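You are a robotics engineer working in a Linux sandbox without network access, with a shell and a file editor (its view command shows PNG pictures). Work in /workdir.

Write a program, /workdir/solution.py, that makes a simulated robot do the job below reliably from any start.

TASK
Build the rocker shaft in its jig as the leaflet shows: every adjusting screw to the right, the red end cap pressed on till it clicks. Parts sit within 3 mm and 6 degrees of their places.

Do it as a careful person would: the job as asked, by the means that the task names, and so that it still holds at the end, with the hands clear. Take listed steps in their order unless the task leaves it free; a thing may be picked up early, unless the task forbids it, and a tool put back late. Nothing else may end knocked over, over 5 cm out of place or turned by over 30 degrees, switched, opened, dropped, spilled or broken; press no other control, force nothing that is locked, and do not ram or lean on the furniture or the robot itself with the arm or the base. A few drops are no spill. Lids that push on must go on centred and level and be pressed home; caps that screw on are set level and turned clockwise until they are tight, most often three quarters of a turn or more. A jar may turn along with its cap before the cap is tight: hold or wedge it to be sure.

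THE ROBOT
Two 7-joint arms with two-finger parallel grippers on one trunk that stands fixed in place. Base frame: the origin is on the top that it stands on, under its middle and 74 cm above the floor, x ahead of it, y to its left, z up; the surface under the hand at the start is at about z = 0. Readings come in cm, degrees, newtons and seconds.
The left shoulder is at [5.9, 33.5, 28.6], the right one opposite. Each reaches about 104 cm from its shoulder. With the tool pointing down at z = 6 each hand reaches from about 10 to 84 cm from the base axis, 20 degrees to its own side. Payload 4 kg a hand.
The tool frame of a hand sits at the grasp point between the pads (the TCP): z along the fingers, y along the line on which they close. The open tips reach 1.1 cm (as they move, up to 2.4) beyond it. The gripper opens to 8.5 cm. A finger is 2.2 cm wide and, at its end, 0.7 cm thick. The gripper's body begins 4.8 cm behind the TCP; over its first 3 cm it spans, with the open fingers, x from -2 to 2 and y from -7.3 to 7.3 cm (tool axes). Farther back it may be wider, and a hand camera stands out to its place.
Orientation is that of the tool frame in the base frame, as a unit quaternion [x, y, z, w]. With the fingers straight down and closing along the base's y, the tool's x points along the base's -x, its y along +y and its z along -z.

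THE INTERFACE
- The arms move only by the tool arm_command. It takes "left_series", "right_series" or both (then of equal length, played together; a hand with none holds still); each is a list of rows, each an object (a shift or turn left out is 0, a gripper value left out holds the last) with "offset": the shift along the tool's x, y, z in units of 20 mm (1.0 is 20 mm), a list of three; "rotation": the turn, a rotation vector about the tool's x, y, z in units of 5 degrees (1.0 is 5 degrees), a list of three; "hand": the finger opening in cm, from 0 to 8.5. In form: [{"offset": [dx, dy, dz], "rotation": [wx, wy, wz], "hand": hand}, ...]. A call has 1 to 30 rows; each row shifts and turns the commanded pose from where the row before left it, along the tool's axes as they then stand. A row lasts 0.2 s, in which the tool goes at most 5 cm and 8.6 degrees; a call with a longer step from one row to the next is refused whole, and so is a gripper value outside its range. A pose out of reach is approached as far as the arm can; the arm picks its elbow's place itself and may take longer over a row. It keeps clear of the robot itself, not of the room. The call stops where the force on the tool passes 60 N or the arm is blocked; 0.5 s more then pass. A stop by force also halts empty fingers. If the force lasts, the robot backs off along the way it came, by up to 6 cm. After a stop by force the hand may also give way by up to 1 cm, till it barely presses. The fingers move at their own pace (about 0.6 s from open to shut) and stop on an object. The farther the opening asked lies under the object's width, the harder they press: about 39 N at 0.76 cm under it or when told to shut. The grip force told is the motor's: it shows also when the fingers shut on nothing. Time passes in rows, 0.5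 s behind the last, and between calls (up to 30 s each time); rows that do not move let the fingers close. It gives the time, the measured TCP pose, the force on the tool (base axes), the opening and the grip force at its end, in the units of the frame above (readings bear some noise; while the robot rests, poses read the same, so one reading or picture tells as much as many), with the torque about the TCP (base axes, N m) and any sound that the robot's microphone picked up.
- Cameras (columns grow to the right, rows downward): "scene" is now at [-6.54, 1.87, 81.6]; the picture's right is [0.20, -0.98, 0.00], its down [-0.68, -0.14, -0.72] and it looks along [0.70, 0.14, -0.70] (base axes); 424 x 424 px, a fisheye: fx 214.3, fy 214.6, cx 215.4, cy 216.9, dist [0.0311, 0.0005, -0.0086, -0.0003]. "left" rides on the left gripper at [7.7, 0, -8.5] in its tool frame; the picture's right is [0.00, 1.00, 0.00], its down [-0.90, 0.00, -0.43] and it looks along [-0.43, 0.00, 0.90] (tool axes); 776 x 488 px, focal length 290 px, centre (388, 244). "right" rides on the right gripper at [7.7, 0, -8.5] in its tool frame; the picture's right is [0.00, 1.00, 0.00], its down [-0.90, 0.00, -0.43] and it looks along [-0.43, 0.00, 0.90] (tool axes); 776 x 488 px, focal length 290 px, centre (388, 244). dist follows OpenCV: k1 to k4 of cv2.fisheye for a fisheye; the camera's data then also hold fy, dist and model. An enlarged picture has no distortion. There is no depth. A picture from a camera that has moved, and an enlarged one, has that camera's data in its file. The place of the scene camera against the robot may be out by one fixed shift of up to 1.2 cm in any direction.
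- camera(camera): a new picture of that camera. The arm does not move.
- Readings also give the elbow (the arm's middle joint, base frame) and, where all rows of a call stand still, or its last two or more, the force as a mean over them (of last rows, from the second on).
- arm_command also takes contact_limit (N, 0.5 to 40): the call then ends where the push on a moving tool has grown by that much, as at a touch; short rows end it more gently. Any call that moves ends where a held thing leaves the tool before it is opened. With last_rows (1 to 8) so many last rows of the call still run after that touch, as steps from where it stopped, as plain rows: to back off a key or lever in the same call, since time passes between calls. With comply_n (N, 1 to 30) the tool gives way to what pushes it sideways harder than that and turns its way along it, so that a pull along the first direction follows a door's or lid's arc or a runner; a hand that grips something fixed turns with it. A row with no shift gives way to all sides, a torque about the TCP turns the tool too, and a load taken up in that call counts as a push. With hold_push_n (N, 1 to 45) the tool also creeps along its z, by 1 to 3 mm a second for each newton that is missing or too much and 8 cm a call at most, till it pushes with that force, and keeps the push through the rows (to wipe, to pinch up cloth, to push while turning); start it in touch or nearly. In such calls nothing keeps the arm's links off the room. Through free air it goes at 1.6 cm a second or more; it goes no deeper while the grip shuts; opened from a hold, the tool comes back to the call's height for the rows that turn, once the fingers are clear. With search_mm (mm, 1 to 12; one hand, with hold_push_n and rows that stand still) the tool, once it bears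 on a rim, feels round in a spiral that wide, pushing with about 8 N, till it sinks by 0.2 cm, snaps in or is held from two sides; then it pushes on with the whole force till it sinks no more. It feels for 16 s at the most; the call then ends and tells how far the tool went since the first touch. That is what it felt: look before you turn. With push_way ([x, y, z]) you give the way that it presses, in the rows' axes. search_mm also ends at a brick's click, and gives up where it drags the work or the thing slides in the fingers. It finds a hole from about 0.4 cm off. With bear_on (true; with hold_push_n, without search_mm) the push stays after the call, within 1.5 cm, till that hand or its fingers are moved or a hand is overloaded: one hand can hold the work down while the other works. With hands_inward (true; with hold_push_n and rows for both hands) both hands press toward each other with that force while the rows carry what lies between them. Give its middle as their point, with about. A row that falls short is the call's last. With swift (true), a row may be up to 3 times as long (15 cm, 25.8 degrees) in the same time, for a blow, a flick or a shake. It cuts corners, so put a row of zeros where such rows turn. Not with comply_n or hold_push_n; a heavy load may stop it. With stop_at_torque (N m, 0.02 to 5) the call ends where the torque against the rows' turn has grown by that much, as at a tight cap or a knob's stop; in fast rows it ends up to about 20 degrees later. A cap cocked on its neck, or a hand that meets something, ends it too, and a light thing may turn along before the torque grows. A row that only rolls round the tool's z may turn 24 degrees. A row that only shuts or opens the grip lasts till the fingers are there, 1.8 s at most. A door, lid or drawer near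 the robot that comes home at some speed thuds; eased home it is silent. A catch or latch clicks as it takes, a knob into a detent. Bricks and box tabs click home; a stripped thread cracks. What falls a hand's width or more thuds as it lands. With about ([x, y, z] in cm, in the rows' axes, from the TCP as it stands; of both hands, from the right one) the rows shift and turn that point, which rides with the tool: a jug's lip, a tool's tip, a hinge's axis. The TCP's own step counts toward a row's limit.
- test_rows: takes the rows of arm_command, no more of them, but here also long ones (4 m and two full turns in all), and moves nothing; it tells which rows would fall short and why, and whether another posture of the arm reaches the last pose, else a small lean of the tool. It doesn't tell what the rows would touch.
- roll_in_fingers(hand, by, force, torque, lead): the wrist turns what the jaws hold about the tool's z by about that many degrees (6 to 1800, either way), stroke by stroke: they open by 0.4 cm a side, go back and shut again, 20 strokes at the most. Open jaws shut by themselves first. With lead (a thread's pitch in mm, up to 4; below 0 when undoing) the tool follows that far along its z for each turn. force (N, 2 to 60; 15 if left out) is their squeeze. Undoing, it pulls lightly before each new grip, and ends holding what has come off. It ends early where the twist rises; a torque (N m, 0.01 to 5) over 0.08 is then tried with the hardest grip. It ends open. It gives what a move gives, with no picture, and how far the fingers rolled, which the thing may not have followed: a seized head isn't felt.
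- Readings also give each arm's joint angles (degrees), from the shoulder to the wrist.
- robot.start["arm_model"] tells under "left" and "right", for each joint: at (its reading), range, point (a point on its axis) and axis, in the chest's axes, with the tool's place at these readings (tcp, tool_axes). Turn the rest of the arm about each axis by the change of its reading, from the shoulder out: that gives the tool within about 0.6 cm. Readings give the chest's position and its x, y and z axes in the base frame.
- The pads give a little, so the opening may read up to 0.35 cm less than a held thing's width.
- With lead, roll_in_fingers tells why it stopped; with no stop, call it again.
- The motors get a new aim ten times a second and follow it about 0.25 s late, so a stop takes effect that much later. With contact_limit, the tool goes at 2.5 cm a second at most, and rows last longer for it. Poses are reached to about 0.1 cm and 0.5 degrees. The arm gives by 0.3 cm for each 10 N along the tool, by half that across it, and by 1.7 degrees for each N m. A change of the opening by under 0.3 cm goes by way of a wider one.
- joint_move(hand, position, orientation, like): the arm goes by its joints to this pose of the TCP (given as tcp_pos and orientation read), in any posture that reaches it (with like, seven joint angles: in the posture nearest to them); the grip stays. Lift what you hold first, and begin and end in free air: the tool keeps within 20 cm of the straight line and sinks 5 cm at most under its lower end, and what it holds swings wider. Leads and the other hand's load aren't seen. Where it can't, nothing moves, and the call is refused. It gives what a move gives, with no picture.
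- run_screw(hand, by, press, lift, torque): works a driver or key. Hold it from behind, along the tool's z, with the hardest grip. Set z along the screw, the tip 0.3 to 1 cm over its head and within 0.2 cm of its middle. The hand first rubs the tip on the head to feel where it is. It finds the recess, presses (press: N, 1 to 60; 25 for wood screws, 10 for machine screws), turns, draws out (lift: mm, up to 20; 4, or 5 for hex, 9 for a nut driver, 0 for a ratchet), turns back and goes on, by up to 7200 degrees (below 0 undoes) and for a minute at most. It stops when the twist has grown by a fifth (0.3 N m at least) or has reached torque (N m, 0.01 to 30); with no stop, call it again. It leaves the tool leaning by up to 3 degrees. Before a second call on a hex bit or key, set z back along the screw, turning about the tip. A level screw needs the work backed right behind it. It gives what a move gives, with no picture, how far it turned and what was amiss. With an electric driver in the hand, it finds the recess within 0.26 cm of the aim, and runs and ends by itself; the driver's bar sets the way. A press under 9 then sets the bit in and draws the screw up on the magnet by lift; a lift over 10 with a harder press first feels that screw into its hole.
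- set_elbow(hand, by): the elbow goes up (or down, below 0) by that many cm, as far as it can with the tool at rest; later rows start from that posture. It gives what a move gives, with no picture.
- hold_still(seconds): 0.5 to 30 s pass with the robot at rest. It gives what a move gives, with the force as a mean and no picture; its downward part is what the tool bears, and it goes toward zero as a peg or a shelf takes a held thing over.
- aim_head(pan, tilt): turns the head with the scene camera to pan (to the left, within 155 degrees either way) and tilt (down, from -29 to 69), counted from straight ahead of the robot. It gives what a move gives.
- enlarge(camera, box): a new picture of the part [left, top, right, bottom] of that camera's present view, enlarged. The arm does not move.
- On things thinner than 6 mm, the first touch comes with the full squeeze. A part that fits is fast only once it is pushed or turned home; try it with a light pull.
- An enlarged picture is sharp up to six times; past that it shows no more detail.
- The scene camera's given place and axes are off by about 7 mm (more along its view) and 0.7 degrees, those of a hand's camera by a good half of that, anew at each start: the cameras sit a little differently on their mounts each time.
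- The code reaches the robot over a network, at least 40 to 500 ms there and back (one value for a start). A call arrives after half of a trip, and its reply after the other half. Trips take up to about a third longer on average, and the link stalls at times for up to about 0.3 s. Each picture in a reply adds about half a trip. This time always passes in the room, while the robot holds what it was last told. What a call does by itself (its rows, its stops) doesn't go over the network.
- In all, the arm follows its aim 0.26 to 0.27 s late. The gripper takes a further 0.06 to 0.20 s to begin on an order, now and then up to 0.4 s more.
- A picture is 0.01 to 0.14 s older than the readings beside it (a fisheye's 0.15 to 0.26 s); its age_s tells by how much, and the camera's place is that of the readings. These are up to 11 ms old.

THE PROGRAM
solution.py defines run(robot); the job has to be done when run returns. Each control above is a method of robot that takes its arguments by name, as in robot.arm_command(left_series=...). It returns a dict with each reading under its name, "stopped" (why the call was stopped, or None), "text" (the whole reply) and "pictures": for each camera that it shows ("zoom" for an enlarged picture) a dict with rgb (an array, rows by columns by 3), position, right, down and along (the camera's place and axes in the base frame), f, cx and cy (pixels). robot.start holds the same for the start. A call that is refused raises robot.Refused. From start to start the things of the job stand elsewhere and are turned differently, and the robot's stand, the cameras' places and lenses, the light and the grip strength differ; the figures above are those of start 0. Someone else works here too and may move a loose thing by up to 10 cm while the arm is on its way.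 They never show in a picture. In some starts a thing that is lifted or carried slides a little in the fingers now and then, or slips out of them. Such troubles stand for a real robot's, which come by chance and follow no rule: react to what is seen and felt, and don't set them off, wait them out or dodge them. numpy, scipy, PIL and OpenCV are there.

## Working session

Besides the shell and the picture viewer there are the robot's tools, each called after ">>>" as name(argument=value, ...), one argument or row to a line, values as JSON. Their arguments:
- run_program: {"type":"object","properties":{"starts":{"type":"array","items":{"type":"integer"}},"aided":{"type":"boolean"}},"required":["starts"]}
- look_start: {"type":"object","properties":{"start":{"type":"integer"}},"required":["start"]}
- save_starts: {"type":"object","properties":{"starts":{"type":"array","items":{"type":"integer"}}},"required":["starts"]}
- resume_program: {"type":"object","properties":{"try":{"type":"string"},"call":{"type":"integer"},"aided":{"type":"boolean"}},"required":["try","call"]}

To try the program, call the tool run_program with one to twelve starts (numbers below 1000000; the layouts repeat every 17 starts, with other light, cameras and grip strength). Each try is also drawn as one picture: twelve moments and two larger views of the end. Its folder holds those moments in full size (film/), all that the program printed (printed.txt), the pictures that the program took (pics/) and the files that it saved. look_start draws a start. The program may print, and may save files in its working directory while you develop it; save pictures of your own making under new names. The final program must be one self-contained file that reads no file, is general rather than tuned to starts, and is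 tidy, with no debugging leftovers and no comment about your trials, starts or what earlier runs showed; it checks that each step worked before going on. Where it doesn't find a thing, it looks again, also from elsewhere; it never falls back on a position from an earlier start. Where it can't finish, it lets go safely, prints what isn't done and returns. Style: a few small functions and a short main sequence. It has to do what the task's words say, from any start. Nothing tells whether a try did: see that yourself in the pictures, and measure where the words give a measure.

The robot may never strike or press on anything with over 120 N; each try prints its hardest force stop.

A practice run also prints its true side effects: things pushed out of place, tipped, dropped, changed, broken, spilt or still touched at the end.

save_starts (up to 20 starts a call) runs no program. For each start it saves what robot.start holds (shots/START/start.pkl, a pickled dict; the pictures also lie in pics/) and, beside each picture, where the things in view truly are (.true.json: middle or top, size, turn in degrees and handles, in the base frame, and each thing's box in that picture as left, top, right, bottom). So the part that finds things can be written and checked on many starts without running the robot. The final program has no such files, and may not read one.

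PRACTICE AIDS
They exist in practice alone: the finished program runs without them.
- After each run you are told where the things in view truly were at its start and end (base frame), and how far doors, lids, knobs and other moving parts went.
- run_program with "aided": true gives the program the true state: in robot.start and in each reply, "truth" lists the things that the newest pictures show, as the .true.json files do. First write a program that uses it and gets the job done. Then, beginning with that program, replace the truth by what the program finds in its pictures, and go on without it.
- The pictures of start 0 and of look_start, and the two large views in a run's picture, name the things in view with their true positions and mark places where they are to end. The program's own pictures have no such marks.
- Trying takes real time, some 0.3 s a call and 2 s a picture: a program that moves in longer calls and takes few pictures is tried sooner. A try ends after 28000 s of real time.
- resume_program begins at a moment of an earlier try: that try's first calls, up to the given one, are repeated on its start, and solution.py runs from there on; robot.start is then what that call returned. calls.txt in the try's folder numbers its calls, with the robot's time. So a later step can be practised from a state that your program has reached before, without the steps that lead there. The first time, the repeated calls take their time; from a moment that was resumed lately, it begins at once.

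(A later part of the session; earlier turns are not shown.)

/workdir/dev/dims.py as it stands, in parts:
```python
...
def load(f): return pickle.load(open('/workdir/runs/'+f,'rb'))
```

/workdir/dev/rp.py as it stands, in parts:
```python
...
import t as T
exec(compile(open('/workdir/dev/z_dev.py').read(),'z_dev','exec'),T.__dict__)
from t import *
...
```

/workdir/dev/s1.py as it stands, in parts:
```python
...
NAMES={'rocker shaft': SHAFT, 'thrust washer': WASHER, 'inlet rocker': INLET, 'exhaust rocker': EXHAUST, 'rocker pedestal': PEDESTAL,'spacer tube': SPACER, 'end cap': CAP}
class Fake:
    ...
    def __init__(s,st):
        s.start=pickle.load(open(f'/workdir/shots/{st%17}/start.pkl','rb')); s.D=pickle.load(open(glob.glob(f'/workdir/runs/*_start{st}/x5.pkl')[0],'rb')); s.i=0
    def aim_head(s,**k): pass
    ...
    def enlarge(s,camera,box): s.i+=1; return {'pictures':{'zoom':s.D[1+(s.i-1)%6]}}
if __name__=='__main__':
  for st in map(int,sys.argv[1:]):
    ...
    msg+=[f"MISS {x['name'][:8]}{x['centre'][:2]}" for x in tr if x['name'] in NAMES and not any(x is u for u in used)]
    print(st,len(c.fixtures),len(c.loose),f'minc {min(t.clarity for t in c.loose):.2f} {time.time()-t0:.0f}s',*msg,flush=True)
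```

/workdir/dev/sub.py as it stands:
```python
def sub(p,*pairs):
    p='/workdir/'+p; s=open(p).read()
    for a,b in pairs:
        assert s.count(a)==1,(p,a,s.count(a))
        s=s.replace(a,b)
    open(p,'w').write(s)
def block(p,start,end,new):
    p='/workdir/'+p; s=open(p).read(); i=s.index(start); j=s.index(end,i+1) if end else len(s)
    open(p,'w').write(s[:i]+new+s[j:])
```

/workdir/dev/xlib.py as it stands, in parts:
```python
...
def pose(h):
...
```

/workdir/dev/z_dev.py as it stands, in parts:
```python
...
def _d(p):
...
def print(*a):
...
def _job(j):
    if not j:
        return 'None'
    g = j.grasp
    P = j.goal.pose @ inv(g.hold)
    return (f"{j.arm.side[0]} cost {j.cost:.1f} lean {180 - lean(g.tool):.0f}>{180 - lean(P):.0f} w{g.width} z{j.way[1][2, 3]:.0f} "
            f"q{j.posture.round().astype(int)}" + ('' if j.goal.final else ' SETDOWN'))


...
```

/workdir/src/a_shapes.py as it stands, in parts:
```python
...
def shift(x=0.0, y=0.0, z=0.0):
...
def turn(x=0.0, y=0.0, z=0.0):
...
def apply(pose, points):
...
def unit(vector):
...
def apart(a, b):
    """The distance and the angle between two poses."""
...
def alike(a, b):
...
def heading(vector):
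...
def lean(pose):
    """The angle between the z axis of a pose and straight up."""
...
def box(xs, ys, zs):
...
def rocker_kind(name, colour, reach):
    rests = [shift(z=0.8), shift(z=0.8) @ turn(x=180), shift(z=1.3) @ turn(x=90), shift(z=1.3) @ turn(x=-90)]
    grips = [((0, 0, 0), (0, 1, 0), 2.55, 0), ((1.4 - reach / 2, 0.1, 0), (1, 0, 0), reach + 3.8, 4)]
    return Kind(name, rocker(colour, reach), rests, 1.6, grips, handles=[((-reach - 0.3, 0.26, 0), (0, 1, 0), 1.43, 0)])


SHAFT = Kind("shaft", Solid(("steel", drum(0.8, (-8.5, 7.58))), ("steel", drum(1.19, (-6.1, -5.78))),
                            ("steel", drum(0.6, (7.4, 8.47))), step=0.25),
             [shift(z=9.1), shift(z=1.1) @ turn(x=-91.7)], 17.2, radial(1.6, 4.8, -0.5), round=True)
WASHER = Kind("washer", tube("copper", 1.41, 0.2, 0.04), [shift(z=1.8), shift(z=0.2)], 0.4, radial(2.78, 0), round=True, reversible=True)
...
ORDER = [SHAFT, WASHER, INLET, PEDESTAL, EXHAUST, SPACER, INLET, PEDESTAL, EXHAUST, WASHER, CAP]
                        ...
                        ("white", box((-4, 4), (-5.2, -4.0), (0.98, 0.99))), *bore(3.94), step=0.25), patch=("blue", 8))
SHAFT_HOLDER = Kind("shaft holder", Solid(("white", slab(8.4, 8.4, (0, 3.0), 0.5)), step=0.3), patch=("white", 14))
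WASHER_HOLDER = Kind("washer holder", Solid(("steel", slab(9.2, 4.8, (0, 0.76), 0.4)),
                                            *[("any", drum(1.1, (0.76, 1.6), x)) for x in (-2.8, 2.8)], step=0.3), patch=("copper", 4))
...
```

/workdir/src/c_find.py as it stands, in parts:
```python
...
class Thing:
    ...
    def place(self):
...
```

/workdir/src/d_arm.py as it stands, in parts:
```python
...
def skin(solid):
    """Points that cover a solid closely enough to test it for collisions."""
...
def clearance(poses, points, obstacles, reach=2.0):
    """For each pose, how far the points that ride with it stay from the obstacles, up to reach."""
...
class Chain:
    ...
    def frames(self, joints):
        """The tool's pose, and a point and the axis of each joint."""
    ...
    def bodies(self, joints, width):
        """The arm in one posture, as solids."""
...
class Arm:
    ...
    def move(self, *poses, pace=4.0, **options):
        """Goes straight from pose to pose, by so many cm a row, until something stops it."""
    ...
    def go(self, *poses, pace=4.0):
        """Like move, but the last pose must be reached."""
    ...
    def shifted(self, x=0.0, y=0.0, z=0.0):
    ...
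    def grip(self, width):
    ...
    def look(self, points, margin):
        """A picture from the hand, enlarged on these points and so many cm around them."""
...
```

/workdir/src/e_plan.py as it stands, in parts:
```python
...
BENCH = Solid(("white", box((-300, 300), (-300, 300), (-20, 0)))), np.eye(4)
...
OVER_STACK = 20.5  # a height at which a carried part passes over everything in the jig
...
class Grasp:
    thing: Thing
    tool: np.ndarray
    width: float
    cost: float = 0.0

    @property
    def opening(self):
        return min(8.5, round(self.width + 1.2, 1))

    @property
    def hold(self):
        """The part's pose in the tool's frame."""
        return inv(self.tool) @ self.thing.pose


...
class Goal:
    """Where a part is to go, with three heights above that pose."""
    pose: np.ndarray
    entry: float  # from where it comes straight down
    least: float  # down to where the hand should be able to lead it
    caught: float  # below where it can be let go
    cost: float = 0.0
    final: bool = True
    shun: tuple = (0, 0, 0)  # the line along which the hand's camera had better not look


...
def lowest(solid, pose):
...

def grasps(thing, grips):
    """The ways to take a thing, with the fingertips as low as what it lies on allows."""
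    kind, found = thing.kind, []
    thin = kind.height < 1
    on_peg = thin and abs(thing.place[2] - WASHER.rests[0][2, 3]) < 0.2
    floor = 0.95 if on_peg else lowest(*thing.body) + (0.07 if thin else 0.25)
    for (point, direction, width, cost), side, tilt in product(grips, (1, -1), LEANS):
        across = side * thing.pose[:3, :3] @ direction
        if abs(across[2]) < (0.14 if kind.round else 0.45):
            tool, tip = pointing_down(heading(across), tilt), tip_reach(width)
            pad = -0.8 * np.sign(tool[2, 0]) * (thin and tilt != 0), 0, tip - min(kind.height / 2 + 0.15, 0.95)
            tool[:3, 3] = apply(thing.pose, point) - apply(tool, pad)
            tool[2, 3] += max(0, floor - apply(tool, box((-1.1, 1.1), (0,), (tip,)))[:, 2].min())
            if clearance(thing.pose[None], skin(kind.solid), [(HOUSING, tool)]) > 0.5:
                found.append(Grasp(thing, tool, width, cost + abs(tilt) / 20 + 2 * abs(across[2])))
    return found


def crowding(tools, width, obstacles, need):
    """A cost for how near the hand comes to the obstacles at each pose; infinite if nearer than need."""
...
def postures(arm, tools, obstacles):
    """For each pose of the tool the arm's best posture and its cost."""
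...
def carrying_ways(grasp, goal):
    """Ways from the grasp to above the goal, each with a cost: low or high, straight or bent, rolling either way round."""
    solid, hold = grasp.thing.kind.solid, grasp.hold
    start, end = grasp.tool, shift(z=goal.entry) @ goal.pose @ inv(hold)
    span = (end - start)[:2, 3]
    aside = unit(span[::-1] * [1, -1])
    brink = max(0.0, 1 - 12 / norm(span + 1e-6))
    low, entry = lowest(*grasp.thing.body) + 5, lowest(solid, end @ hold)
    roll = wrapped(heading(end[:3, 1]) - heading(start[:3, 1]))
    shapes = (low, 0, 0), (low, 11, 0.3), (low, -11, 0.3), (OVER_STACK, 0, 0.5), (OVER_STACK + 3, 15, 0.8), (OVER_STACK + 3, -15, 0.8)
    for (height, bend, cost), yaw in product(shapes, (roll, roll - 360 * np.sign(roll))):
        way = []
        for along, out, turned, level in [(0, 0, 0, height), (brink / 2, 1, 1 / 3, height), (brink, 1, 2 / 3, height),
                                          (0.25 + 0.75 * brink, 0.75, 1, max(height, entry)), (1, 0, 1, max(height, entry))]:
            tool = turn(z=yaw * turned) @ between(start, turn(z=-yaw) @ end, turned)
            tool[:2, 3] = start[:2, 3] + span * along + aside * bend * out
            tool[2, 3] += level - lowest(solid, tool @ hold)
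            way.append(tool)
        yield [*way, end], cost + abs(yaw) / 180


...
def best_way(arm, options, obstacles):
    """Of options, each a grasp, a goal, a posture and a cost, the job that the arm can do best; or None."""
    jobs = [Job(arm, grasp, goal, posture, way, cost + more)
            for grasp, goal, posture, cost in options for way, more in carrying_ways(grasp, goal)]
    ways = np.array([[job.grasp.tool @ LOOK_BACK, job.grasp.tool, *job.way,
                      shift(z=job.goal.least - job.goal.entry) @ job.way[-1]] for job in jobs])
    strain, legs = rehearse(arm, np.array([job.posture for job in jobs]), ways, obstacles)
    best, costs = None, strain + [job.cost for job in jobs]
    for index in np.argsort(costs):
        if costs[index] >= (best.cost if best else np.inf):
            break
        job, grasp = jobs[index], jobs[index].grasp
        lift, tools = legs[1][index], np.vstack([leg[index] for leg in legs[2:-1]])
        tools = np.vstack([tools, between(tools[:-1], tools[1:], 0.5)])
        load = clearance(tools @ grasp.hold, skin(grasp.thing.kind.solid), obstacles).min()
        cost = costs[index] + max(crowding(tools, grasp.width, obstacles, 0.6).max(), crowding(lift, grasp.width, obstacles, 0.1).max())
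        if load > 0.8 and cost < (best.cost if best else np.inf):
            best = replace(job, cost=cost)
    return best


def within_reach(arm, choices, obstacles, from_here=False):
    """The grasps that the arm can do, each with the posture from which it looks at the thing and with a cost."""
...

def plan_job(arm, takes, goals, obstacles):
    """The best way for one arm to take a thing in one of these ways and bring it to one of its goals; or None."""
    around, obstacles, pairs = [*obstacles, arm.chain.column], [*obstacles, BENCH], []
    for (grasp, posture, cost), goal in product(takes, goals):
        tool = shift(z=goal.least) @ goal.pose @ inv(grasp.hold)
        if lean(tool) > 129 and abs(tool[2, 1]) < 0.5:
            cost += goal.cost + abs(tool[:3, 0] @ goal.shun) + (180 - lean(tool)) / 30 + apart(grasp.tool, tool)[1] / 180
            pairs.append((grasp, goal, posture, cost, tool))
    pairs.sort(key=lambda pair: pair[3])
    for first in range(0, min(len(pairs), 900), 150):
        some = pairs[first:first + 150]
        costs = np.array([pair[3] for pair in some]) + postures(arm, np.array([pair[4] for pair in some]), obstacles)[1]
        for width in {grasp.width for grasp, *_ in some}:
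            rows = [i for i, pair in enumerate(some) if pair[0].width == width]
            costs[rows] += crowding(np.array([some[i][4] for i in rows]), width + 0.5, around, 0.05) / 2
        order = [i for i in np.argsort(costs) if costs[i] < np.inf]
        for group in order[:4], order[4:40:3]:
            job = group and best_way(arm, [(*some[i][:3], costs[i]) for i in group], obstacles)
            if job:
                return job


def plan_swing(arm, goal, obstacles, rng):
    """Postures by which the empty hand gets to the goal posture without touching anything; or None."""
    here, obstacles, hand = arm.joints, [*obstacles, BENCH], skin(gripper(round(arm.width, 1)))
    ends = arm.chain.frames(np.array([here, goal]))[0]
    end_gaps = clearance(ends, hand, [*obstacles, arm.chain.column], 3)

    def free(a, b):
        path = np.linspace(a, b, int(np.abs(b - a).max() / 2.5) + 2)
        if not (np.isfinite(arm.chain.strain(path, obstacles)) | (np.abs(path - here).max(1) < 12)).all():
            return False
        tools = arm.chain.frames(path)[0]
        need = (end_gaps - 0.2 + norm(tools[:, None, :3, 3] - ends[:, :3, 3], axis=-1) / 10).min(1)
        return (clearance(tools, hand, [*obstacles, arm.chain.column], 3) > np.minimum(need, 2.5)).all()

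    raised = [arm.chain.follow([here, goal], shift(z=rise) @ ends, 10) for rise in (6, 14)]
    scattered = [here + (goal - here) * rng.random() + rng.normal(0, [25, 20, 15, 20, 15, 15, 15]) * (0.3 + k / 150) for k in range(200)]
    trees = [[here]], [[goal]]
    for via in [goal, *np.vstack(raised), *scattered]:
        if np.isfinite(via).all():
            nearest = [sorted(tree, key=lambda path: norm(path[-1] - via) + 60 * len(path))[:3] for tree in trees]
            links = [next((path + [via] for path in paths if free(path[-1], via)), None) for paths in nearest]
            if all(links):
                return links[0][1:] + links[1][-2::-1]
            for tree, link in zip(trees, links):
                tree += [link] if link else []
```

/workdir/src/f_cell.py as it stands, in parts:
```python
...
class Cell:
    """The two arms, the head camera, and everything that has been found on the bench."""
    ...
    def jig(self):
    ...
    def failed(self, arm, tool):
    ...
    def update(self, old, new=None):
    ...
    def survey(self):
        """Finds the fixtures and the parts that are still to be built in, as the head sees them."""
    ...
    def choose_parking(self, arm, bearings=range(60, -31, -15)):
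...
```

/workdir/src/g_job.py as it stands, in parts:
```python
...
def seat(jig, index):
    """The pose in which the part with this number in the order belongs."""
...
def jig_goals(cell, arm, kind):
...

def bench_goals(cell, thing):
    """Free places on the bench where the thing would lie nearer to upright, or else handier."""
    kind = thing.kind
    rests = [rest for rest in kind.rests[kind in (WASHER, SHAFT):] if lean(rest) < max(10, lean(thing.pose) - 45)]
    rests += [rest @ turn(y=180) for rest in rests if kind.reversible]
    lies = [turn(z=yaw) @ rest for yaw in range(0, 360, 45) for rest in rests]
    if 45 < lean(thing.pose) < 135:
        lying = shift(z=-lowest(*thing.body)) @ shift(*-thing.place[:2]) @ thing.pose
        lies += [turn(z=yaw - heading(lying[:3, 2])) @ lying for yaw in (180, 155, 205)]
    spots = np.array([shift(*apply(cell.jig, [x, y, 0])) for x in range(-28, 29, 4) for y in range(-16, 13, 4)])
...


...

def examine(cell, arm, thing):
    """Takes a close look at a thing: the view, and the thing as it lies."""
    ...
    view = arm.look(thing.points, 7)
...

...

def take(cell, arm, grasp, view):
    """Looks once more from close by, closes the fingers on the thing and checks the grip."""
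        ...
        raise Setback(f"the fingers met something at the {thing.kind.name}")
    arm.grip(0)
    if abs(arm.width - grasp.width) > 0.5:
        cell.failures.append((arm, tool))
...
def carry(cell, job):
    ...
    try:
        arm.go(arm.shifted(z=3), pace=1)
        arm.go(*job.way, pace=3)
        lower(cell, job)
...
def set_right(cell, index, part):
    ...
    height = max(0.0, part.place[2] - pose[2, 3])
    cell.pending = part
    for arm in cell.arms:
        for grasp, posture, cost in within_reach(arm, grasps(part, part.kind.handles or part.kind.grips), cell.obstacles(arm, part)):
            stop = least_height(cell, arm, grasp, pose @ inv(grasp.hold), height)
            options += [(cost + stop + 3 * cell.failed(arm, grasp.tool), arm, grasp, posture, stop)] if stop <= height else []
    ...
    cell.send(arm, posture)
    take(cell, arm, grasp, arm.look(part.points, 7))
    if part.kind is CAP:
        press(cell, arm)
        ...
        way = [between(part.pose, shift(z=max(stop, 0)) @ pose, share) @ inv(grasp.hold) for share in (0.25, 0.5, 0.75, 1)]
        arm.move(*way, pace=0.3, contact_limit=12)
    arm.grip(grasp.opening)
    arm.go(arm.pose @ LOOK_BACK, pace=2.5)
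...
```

```bash
cd /workdir/dev && python3 - <<'EOF'
from sub import *
sub('src/a_shapes.py',('handles=[((-reach - 0.3, 0.26, 0), (0, 1, 0), 1.43, 0)])','handles=[((-reach - 0.7, 0.31, 0), (0, 1, 0), 1.33, 3)])'))
sub('src/e_plan.py',
('''    cost: float = 0.0

    @property
    def opening(self):
        return min(8.5, round(self.width + 1.2, 1))
''','''    opening: float
    cost: float
'''),
('''    final: bool = True
    shun: tuple = (0, 0, 0)  # the line along which the hand's camera had better not look
''','''    stage: int = 0  # 0 is in the jig, 1 on the bench and nearer to upright, 2 on the bench and only handier
    shun: tuple = (0, 0, 0)  # the line along which the hand's camera had better not look

    @property
    def final(self):
        return self.stage == 0
'''),
('''def grasps(thing, grips):
    """The ways to take a thing, with the fingertips as low as what it lies on allows."""
''','''def grasps(thing, grips, cramped=False):
    """The ways to take a thing, with the fingertips as low as what it lies on allows; if cramped, narrower and higher."""
'''),
('''                found.append(Grasp(thing, tool, width, cost + abs(tilt) / 20 + 2 * abs(across[2])))
''','''                found += [Grasp(thing, shift(z=rise) @ tool, width, min(8.5, round(width + (0.6 if cramped else 1.2), 1)),
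                                cost + abs(tilt) / 20 + 2 * abs(across[2]) + 2 * rise + cramped)
                          for rise in (0, 0.45, 0.9) if not rise or cramped and rise < kind.height - 0.6]
'''),
('''    low, entry = lowest(*grasp.thing.body) + 5, lowest(solid, end @ hold)
''','''    low, entry = max(3.4, lowest(*grasp.thing.body) + 2), lowest(solid, end @ hold)
'''),
('''    shapes = (low, 0, 0), (low, 11, 0.3), (low, -11, 0.3), (OVER_STACK, 0, 0.5), (OVER_STACK + 3, 15, 0.8), (OVER_STACK + 3, -15, 0.8)
''','''    shapes = [(height, bend * side, cost + 0.3 * abs(side)) for side in (0, 1, -1)
              for height, bend, cost in ((low, 11, 0), (low + 2.5, 11, 0.7), (OVER_STACK + 1, 15, 2))]
'''),
)
block('src/e_plan.py','def plan_job(','def plan_swing','''def plan_job(arm, takes, goals, obstacles):
    """The best way for one arm to take a thing in one of these ways and bring it to one of its goals; or None."""
    if not takes or not goals:
        return None
    obstacles, pairs = [*obstacles, BENCH], list(product(takes, goals))
    starts = np.array([grasp.tool for grasp, _, _ in takes])[:, None]
    ends = inv(np.array([grasp.hold for grasp, _, _ in takes]))[:, None]
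    ends = np.array([shift(z=goal.least) @ goal.pose for goal in goals]) @ ends
    turning = apart(*np.reshape(np.broadcast_arrays(starts, ends), (2, -1, 4, 4)))[1]
    shunned = np.abs((ends[..., :3, 0] * [goal.shun for goal in goals]).sum(-1)).ravel()
    ends = ends.reshape(-1, 4, 4)
    guesses = [take[2] + goal.cost for take, goal in pairs] + shunned + (180 - lean(ends)) / 30 + turning / 180
    ranking = np.array([i for i in np.argsort(guesses) if lean(ends[i]) > 129 and abs(ends[i, 2, 1]) < 0.5])
    widths = np.array([take[0].width for take, _ in pairs])
    for first in range(0, min(len(ranking), 900), 150):
        some = ranking[first:first + 150]
        costs = guesses[some] + postures(arm, ends[some], obstacles)[1]
        for width in set(widths[some]):
            rows = widths[some] == width
            costs[rows] += crowding(ends[some[rows]], width + 0.5, [*obstacles, arm.chain.column], 0.05) / 2
        options = [(*pairs[some[i]][0][:2], pairs[some[i]][1], costs[i]) for i in np.argsort(costs) if costs[i] < np.inf]
        for group in options[:4], options[4:40:3]:
            job = group and best_way(arm, group, obstacles)
            if job:
                return job


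''')
sub('src/e_plan.py',('each a grasp, a goal, a posture and a cost','each a grasp, a posture, a goal and a cost'),('for grasp, goal, posture, cost in options','for grasp, posture, goal, cost in options'))
block('src/g_job.py','def bench_goals','def examine','''def righted(thing):
    """The thing turned onto a side that is nearer to upright, or so far that it falls onto it."""
    kind, lies = thing.kind, []
    rests = [rest for rest in kind.rests[kind in (WASHER, SHAFT):] if lean(rest) < max(10, lean(thing.pose) - 45)]
    for rest in rests + [rest @ turn(y=180) for rest in rests if kind.reversible]:
        tipping = Rotation.align_vectors([thing.pose[2, :3]], [rest[2, :3]])[0].as_rotvec(degrees=True)
        shortfalls = (0, 14) if 45 < lean(rest) < 135 else (0, 15, 30)
        lies += [thing.pose @ turn(*tipping - short * unit(tipping)) for short in shortfalls if short <= norm(tipping) < 125]
    return [turn(z=yaw) @ lie for lie in lies for yaw in range(0, 360, 45)]


def handier(thing):
    """The thing as it lies, but with its top toward the robot if it lies on its side."""
    yaws = np.array([155, 180, 205]) - heading(thing.pose[:3, 2]) if 45 < lean(thing.pose) < 135 else range(0, 360, 90)
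    return [turn(z=yaw) @ thing.pose for yaw in yaws]


def bench_goals(cell, thing, stage):
    """Free places on the bench where the thing can be laid down for a new grip."""
    solid, obstacles = thing.kind.solid, cell.obstacles(cell.arms[0], thing) + [cell.arms[0].chain.column]
    spots = apply(cell.jig, box(range(-28, 29, 4), range(-16, 13, 4), (0,)))
    room = clearance(np.array([shift(*spot) for spot in spots]), np.array([[0, 0, 0.5]]), obstacles, 12)
    way = norm(spots - thing.place, axis=1)
    costs = (12 - room) / 4 + norm(spots - cell.jig[:3, 3], axis=1) / 20 + way / 50
    costs[(room < 6) | (spots[:, 0] < 18) | (way < 6 * (stage - 1))] = np.inf
    lies = [shift(*-lie[:2, 3], 0.1 - lowest(solid, lie)) @ lie for lie in (righted if stage == 1 else handier)(thing)]
    goals = [Goal(shift(*spots[i]) @ lie, 3.4, 0.9, 3.4, costs[i], stage) for i in np.argsort(costs)[:8:2] if costs[i] < np.inf for lie in lies]
    return [goal for goal in goals if clearance(goal.pose[None], skin(solid), obstacles) > 1]


def choose_job(cell, thing, earlier=None):
    """The best job that builds the thing in, else one that lays it down better. After an earlier one, only jobs like it."""
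    arms = [earlier.arm] if earlier else sorted(cell.arms, key=lambda arm: norm(arm.pose[:3, 3] - thing.place))
    for stage, cramped in product([earlier.goal.stage] if earlier else range(3), (False, True)):
        ways, jobs = grasps(thing, [*thing.kind.grips, *(thing.kind.handles if stage else ())], cramped), []
        for arm in arms:
            choices = [replace(grasp, cost=grasp.cost + 3 * cell.failed(arm, grasp.tool))
                       for grasp in ways if not earlier or alike(earlier.grasp.tool, grasp.tool)]
            goals = bench_goals(cell, thing, stage) if stage else jig_goals(cell, arm, thing.kind)
            obstacles = cell.obstacles(arm, thing)
            job = plan_job(arm, within_reach(arm, choices, obstacles, from_here=bool(earlier)), goals, obstacles)
            jobs += [job] if job else []
            if job and job.cost < 2:
                break
        if jobs:
            return min(jobs, key=lambda job: job.cost)


''')
sub('src/g_job.py',
('''def take(cell, arm, grasp, view):''','''def take(cell, arm, grasp, view, firmly=True):'''),
('''    arm.grip(0)
''','''    arm.grip(0 if firmly else grasp.width)
'''),
('''        arm.go(arm.shifted(z=3), pace=1)
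''','''        arm.go(arm.shifted(z=min(3, job.way[0][2, 3] - arm.pose[2, 3])), pace=1)
'''),
('''    cell.pending = part
    for arm in cell.arms:
        for grasp, posture, cost in within_reach(arm, grasps(part, part.kind.handles or part.kind.grips), cell.obstacles(arm, part)):
''','''    only_turned = bool(part.kind.handles) and height < 0.45
    cell.pending = part
    for arm in cell.arms:
        ways = grasps(part, part.kind.handles if only_turned else part.kind.grips)
        for grasp, posture, cost in within_reach(arm, ways, cell.obstacles(arm, part)):
'''),
('''arm.look(part.points, 7))
    if part''','''arm.look(part.points, 7), firmly=not only_turned)
    if part'''),
('''        arm.move(*way, pace=0.3, contact_limit=12)
''','''        arm.move(*way, pace=0.2, contact_limit=12)
'''),
)
sub('dev/z_dev.py',("' SETDOWN')","f' SETDOWN{j.goal.stage} to {_d(j.goal.pose).round()}')"))
EOF
cat > p1.py <<'EOF'
"""planner on fallen parts: number of steps to the jig"""
from s1 import *
def put(a,q): a.joints=q.copy(); a.pose=a.chain.frames(q[None])[0][0]
Arm.swing=put
def truth(st): return pickle.load(open(glob.glob(f'/workdir/runs/*_start{st}/x5.pkl')[0],'rb'))[-1]
def true_cell(st):
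    c=Cell(Fake(st)); c.survey(); tr=truth(st); c.loose=[]
    for x in tr:
        k=NAMES.get(x['name'])
        if k: c.loose.append(Thing(k,shift(*x['centre'])@turn(z=x['yaw'])@shift(*-(k.solid.low+k.solid.high)/2*[1,1,0])))
    sh=[x for x in tr if x['name']=='shaft holder']
    if sh:
        d=shift(*(np.array(sh[0]['centre'][:2])-c.fixtures['shaft holder'].place[:2]))
        for n,f in c.fixtures.items(): f.pose=d@f.pose
    for x in tr:
        if x['name']=='washer holder': c.fixtures['washer holder'].pose=shift(*x['centre'][:2])@turn(z=x['yaw'])
    for a in c.arms: c.choose_parking(a); a.jig=c.jig; put(a,a.parking)
    return c
def jd(job):
    g=job.grasp; P=job.goal.pose@inv(g.hold)
    return f"{job.arm.side[0]}{job.goal.stage} c{job.cost:.1f} {180-lean(g.tool):.0f}>{180-lean(P):.0f} w{g.width} z{lowest(g.thing.kind.solid,job.way[1]@g.hold):.0f}"
def fall(k,pose):
    rests=list(k.rests[k in(WASHER,SHAFT):]); rests+=[r@turn(y=180) for r in rests if k.reversible]
    if k.round and 45<lean(pose)<135: return pose
    r=max(rests,key=lambda r:r[2,:3]@pose[2,:3]); p=pose@turn(*Rotation.align_vectors([pose[2,:3]],[r[2,:3]])[0].as_rotvec(degrees=True))
    return shift(z=-lowest(k.solid,p))@p
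if __name__=='__main__':
    st=int(sys.argv[1]); c=true_cell(st); rng=np.random.default_rng(st); L=list(c.loose)
    for idx,rest in [(0,1),(0,1),(0,1),(1,1),(2,1),(2,2),(3,1),(3,2),(4,1),(4,3),(5,1),(8,2),(9,1),(10,1),(10,2)]:
        k=ORDER[idx]; c.built=[Thing(ORDER[i],seat(c.jig,i)) for i in range(idx)]; c.loose=list(L)
        for kk in ORDER[:idx+1]:
            x=[t for t in c.loose if t.kind is kk]
            if x: old=min(x,key=lambda t:norm(t.place-c.jig[:3,3])); c.update(old)
        while True:
            p=c.jig[:3,3]+(old.place-c.jig[:3,3])*rng.random()+rng.normal(0,5,3); t=Thing(k,shift(*p[:2])@turn(z=rng.random()*360)@k.rests[rest])
            if clearance(t.pose[None],skin(k.solid),c.bodies()+[a.chain.column for a in c.arms])>0.1: break
        out=f"{k.name[:7]} r{rest} {t.place[:2].round()}"; t0=time.time()
        for n in range(4):
            c.loose.append(t); j=choose_job(c,t); c.update(t); out+=' | '+(jd(j) if j else 'NONE')
            if not j or j.goal.final: break
            t=Thing(k,fall(k,j.goal.pose))
        print(out,f'{time.time()-t0:.0f}s',flush=True)
EOF
export OMP_NUM_THREADS=1 OPENBLAS_NUM_THREADS=1
(timeout 500 python3 p1.py 19 > /tmp/a.txt 2>&1 & timeout 500 python3 p1.py 21 > /tmp/b.txt 2>&1; wait); cat /tmp/a.txt /tmp/b.txt
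```

```text
shaft r1 [21.  9.] | l0 c6.3 45>47 w1.6 z3 0s
shaft r1 [22. 11.] | r2 c3.6 0>0 w1.6 z3 | r2 c2.8 0>0 w1.6 z3 | r0 c8.2 45>47 w1.6 z3 3s
shaft r1 [46. 11.] | l0 c5.7 45>47 w1.6 z3 0s
washer r1 [ 33. -12.] | r0 c1.7 0>0 w2.78 z3 1s
inlet r r1 [26. 29.] | r1 c11.1 33>43 w7.6 z3 | r2 c6.3 0>0 w7.6 z3 | r2 c5.6 0>0 w7.6 z3 | r2 c6.3 0>0 w7.6 z3 4s
inlet r r2 [48. 21.] | r0 c14.5 45>45 w7.6 z6 0s
pedesta r1 [56. 15.] | r1 c5.8 20>40 w3.8 z6 | r0 c2.7 0>0 w3.8 z3 1s
pedesta r2 [34. 18.] | NONE 1s
exhaust r1 [21. -1.] | r1 c13.9 33>43 w7.1 z3 | l1 c9.7 20>40 w7.1 z3 | l0 c2.2 0>0 w2.55 z3 4s
exhaust r3 [ 14. -13.] | l1 c9.7 20>40 w7.1 z3 | l0 c2.4 0>0 w2.55 z3 1s
spacer r1 [23. -9.] | r0 c6.4 45>45 w2.28 z6 0s
exhaust r2 [ 0. -9.] | NONE 1s
washer r1 [44. -4.] | r0 c1.6 0>0 w2.78 z3 1s
end cap r1 [32. -9.] | r1 c6.6 33>43 w2.56 z3 | l2 c1.7 0>0 w2.56 z3 | l2 c1.4 0>0 w2.56 z3 | l2 c1.7 0>0 w2.56 z3 6s
end cap r2 [34. -7.] | l0 c7.5 45>45 w2.56 z3 1s
shaft r1 [ 41. -13.] | NONE 1s
shaft r1 [32. -7.] | r2 c8.0 0>0 w1.6 z6 | r2 c5.5 0>0 w1.6 z22 | r2 c3.1 0>0 w1.6 z3 | r2 c2.8 0>0 w1.6 z3 5s
shaft r1 [38. -7.] | NONE 1s
washer r1 [ 34. -11.] | r0 c3.3 20>20 w2.78 z3 1s
inlet r r1 [  9. -12.] | l1 c15.8 33>43 w7.6 z22 | r1 c10.7 20>40 w7.6 z3 | r0 c2.4 0>0 w2.55 z3 2s
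inlet r r2 [ 14. -15.] | l2 c10.8 0>0 w7.6 z3 | r1 c9.8 20>40 w7.6 z3 | l0 c1.3 0>0 w2.55 z3 3s
pedesta r1 [ 34. -29.] | l1 c6.2 20>40 w3.8 z3 | r0 c5.7 20>20 w4.4 z3 2s
pedesta r2 [ 33. -27.] | r1 c8.5 45>15 w4.4 z3 | l0 c1.5 0>0 w3.8 z3 1s
exhaust r1 [ 14. -22.] | l2 c7.2 20>20 w2.55 z3 | r1 c11.7 45>31 w7.1 z6 | r0 c11.8 45>45 w7.1 z3 5s
exhaust r3 [ 20. -28.] | l2 c9.7 0>0 w7.1 z3 | r2 c7.7 20>20 w7.1 z3 | r2 c8.0 20>20 w7.1 z3 | r2 c7.7 20>20 w7.1 z3 4s
spacer r1 [ 13. -20.] | l2 c6.6 0>0 w2.28 z3 | r0 c7.5 45>45 w2.28 z3 1s
exhaust r2 [ 37. -24.] | r2 c8.8 0>0 w7.1 z3 | l1 c9.7 20>40 w7.1 z3 | r0 c2.3 0>0 w2.55 z3 2s
washer r1 [ 34. -14.] | NONE 6s
end cap r1 [ 36. -34.] | r2 c3.1 0>0 w2.56 z3 | r1 c5.7 33>49 w2.56 z3 | l1 c11.7 33>41 w2.56 z22 | l0 c2.7 20>20 w2.56 z3 7s
end cap r2 [ 41. -27.] | r0 c7.2 45>45 w2.56 z6 0s
```

```bash
cd /workdir && ls && wc -l src/*.py && cat mk.sh && cat src/a_shapes.py
```

```text
__pycache__
cases
dev
mk.sh
pics
runs
shots
solution.py
src
src_017
start0
view
  231 src/a_shapes.py
  116 src/b_see.py
  185 src/c_find.py
  214 src/d_arm.py
  217 src/e_plan.py
  173 src/f_cell.py
  357 src/g_job.py
 1493 total
#!/bin/sh
cd /workdir; cat src/*.py > solution.py; [ "$1" = final ] || cat dev/z_dev.py >> solution.py; python3 -m py_compile solution.py && wc -l solution.py
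"""Builds the rocker shaft in its jig. Lengths are in cm, angles in degrees, poses are 4 x 4 matrices."""
from contextlib import suppress
from dataclasses import dataclass, replace
from functools import cache, cached_property
from itertools import product

import cv2
import numpy as np
from numpy.linalg import inv, norm
from scipy.spatial import ConvexHull
from scipy.spatial.transform import Rotation


# ---------------------------------------------------------------- poses and solids

def shift(x=0.0, y=0.0, z=0.0):
    pose = np.eye(4)
    pose[:3, 3] = x, y, z
    return pose


def twist(step):
    """The pose for three shifts and a rotation vector."""
    pose = shift(*step[:3])
    pose[:3, :3] = cv2.Rodrigues(np.radians(np.array(step[3:], float)))[0]
    return pose


def turn(x=0.0, y=0.0, z=0.0):
    return twist([0, 0, 0, x, y, z])


def apply(pose, points):
    return np.asarray(points) @ pose[..., :3, :3].swapaxes(-1, -2) + (pose[:3, 3] if pose.ndim == 2 else pose[:, None, :3, 3])


def unit(vector):
    return vector / np.maximum(norm(vector, axis=-1, keepdims=True), 1e-9)


def spin(pose):
    """The rotation vector of a pose, or of each of many."""
    return Rotation.from_matrix(pose[..., :3, :3]).as_rotvec(degrees=True)


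def between(a, b, share):
    """The pose that far along the straight way from a to b."""
    pose = a + (b - a) * share
    pose[..., :3, :3] = a[..., :3, :3] @ Rotation.from_rotvec(spin(inv(a) @ b) * share, degrees=True).as_matrix()
    return pose


def apart(a, b):
    """The distance and the angle between two poses."""
    return norm(a[..., :3, 3] - b[..., :3, 3], axis=-1), norm(spin(inv(a) @ b), axis=-1)


def alike(a, b):
    distance, angle = apart(a, b)
    return distance < 4 and angle < 18


def wrapped(degrees):
    return (degrees + 180) % 360 - 180


def heading(vector):
    return np.degrees(np.arctan2(vector[1], vector[0]))


def lean(pose):
    """The angle between the z axis of a pose and straight up."""
    return np.degrees(np.arccos(np.clip(pose[..., 2, 2], -1, 1)))


def box(xs, ys, zs):
    return np.array(list(product(xs, ys, zs)), float)


def drum(radius, zs, x=0.0, y=0.0, sides=32):
    around = np.arange(sides) * 2 * np.pi / sides
    return np.array([(x + radius * np.cos(a), y + radius * np.sin(a), z) for z in zs for a in around])


def slab(width, depth, zs, corner):
    """A plate with rounded corners."""
    return np.vstack([drum(corner, zs, x * (width / 2 - corner), y * (depth / 2 - corner), 16)
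                      for x in (-1, 1) for y in (-1, 1)])


def bevelled(half, *circles, bevel=0.08):
    """The hull of circles, each a radius and a middle, drawn out along z and bevelled at both ends."""
    return np.vstack([drum(radius - cut, (cut - bevel + half, bevel - cut - half), x, y, 32 if radius > 0.3 else 8)
                      for radius, x, y in circles for cut in (0, bevel)])


def rod(a, b, radius):
    a, b = np.asarray(a, float), np.asarray(b, float)
    ring = Rotation.align_vectors([b - a], [[0, 0, 1]])[0].apply(drum(radius, [0], sides=12))
    return np.vstack([a + ring, b + ring])


class Solid:
    """A union of convex pieces, each given as its colour and its corners. The robot gives it a berth that wide."""

    def __init__(self, *pieces, step=0.12, berth=0.0):
        self.colours = [colour for colour, _ in pieces]
        self.hulls = [ConvexHull(corners) for _, corners in pieces]
        self.corners = [hull.points[hull.vertices] for hull in self.hulls]
        self.planes = [np.unique(hull.equations.round(5), axis=0) for hull in self.hulls]
        self.points = np.vstack(self.corners)
        self.low, self.high = self.points.min(0), self.points.max(0)
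        self.bounds = np.c_[np.vstack([np.eye(3), -np.eye(3)]), np.r_[-self.high, self.low]]
        self.step, self.berth = step, berth

    @cached_property
    def edges(self):
        """Points along the edges, each with its direction, its two faces' normals and the length it stands for."""
        rows = []
        for index, hull in enumerate(self.hulls):
            others = [planes for i, planes in enumerate(self.planes) if i != index]
            for i, k in product(range(len(hull.simplices)), range(3)):
                j = hull.neighbors[i, k]
                normals = hull.equations[[i, j], :3]
                if j > i and normals[0] @ normals[1] < 0.99999:
                    a, b = hull.points[np.delete(hull.simplices[i], k)]
                    count = int(np.ceil(norm(b - a) / self.step))
                    for point in a + (b - a) * (np.arange(count)[:, None] + 0.5) / count:
                        if all((planes[:, :3] @ point + planes[:, 3]).max() > -1e-3 for planes in others):
                            rows.append([*point, *unit(b - a), *normals.ravel(), norm(b - a) / count])
        return np.array(rows)

    def hides(self, eye, points):
        """Which points lie behind this solid, seen from the eye."""
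        def behind(planes, points):
            near = points @ planes[:, :3].T + planes[:, 3] + 0.004
            rate = planes[:, :3] @ eye + planes[:, 3] + 0.004 - near
            cross = -near / np.where(np.abs(rate) < 1e-9, 1e-9, rate)
            return np.where(rate < 0, cross, 0).max(1, initial=0) < np.where(rate >= 0, cross, 1).min(1, initial=1)

        hidden = behind(self.bounds, points)
        if hidden.any():
            hidden[hidden] = np.any([behind(planes, points[hidden]) for planes in self.planes], axis=0)
        return hidden

    def distance(self, points, reach):
        """How far the points are from this solid and its berth at least. Beyond reach the figure is rough."""
        gap = np.maximum(self.low - points, points - self.high).max(-1)
        near = gap < reach + self.berth
        if near.any():
            close = points[near]
            gap[near] = np.maximum(gap[near], np.min([(close @ p[:, :3].T + p[:, 3]).max(1) for p in self.planes], axis=0))
        return gap - self.berth


# ---------------------------------------------------------------- the things of the job
# A part's origin is the middle of its bore, with z along it; x and y lie as in the jig when it is built in.
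# The jig's origin is under its socket; x points to the screws' side and y to the guide bar.

def bore(*zs, radius=0.92):
    return [("any", drum(radius, (z - 0.002, z + 0.002))) for z in zs]


def tube(colour, radius, half, bevel):
    return Solid((colour, bevelled(half, (radius, 0, 0), bevel=bevel)), *bore(-half, half))


def rocker(colour, reach):
    along_y = turn(x=-90)
    return Solid((colour, bevelled(0.81, (1.31, 0, 0))),
                 (colour, bevelled(0.5, (1.2, 0, 0), (0.6, 2.7, 0))),
                 (colour, bevelled(0.5, (1.2, 0, 0), (0.45, -reach, 0.2))),
                 ("steel", drum(0.51, (-0.55, 0.55), -reach, 0.46)),
                 ("brass", apply(along_y, np.vstack([drum(0.34, (-1.7, 1.35), 2.7, sides=16), drum(0.18, (1.55,), 2.7, sides=16)]))),
                 ("brass", apply(along_y, drum(0.62, (-1.1, -0.6), 2.7, sides=6))),
                 *bore(-0.81, 0.81))


@dataclass(eq=False)
class Kind:
    name: str
    solid: Solid
    rests: tuple = (np.eye(4),)  # the poses in which it can lie, the upright one first
    height: float = 0.0
    grips: tuple = ()  # each is a point, the direction in which the fingers close, the width there and a cost
    round: bool = False
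    reversible: bool = False
    handles: tuple = ()  # the grips by which it is turned on the shaft
    patch: tuple = ()  # the colour and the size in pixels of the patch that gives it away, if not its first piece

    @property
    def length(self):
        return (self.solid.high - self.solid.low).max()


def radial(width, *zs):
    return [((0, 0, z), turn(z=yaw)[:3, 0], width, 0) for z in zs for yaw in range(0, 180, 15)]


def rocker_kind(name, colour, reach):
    rests = [shift(z=0.8), shift(z=0.8) @ turn(x=180), shift(z=1.3) @ turn(x=90), shift(z=1.3) @ turn(x=-90)]
    grips = [((0, 0, 0), (0, 1, 0), 2.55, 0), ((1.4 - reach / 2, 0.1, 0), (1, 0, 0), reach + 3.8, 4)]
    return Kind(name, rocker(colour, reach), rests, 1.6, grips, handles=[((-reach - 0.7, 0.31, 0), (0, 1, 0), 1.33, 3)])


SHAFT = Kind("shaft", Solid(("steel", drum(0.8, (-8.5, 7.58))), ("steel", drum(1.19, (-6.1, -5.78))),
                            ("steel", drum(0.6, (7.4, 8.47))), step=0.25),
             [shift(z=9.1), shift(z=1.1) @ turn(x=-91.7)], 17.2, radial(1.6, 4.8, -0.5), round=True)
WASHER = Kind("washer", tube("copper", 1.41, 0.2, 0.04), [shift(z=1.8), shift(z=0.2)], 0.4, radial(2.78, 0), round=True, reversible=True)
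SPACER = Kind("spacer", tube("brass", 1.19, 1.1, 0.08), [shift(z=1.1), shift(z=1.15) @ turn(x=90)], 2.2, radial(2.28, 0),
              round=True, reversible=True)
CAP = Kind("end cap", Solid(("red", np.vstack([drum(1.32, (-0.68, 0.55)), drum(1.19, (0.68,))])), *bore(-0.68, radius=0.72)),
           [shift(z=0.7), shift(z=0.7) @ turn(x=180), shift(z=1.3) @ turn(x=90)], 1.4, radial(2.56, 0), round=True)
INLET = rocker_kind("inlet rocker", "steel", 3.8)
EXHAUST = rocker_kind("exhaust rocker", "black", 3.3)
PEDESTAL = Kind("pedestal", Solid(("steel", bevelled(1.01, (1.42, 0, 0), *product([0.1], (-1.82, 1.82), (2.25, 2.92)))),
                                  *bore(-1.01, 1.01)),
                [shift(z=1.0), shift(z=3.0) @ turn(x=-90), shift(z=1.4) @ turn(y=90) @ turn(z=12.5)], 2.0,
                [((0, 2.3, 0), (1, 0, 0), 3.8, 0), ((0, 0.8, 0), (0, 1, 0), 4.4, 1)], reversible=True)
ORDER = [SHAFT, WASHER, INLET, PEDESTAL, EXHAUST, SPACER, INLET, PEDESTAL, EXHAUST, WASHER, CAP]

JIG = Kind("jig", Solid(("plate", slab(15.6, 12.4, (0, 0.98), 0.6)), ("blue", slab(4.8, 4.8, (0.98, 3.94), 0.4)),
                        ("blue", np.vstack([box((-1.48, 1.48), (3.07, 4.3), (0.98, 15.5)), box((-1.48, 1.48), (3.57, 4.3), (16.2,))])),
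                        ("white", box((-4, 4), (-5.2, -4.0), (0.98, 0.99))), *bore(3.94), step=0.25), patch=("blue", 8))
SHAFT_HOLDER = Kind("shaft holder", Solid(("white", slab(8.4, 8.4, (0, 3.0), 0.5)), step=0.3), patch=("white", 14))
WASHER_HOLDER = Kind("washer holder", Solid(("steel", slab(9.2, 4.8, (0, 0.76), 0.4)),
                                            *[("any", drum(1.1, (0.76, 1.6), x)) for x in (-2.8, 2.8)], step=0.3), patch=("copper", 4))
LEAFLET = Kind("leaflet", Solid(("white", np.vstack([box((-21, 21), (-9.6, 9.6), (0,)), box((-21, 21), (0,), (26.5,))])), berth=1.2))
WALL = Kind("wall", Solid(("white", box((-200, 200), (0, 100), (0, 200))), berth=2))
MAST = Solid(("black", drum(5.2, (0, 4.2), sides=12)), ("black", box((-9.5, 7.2), (-2.6, 2.6), (3, 10.4))),
             ("black", drum(2.5, (9, 14.5), -7, sides=12)), ("black", rod((0, 0, 8), (-17.6, 0, 75), 2.5)), berth=0.6)
```

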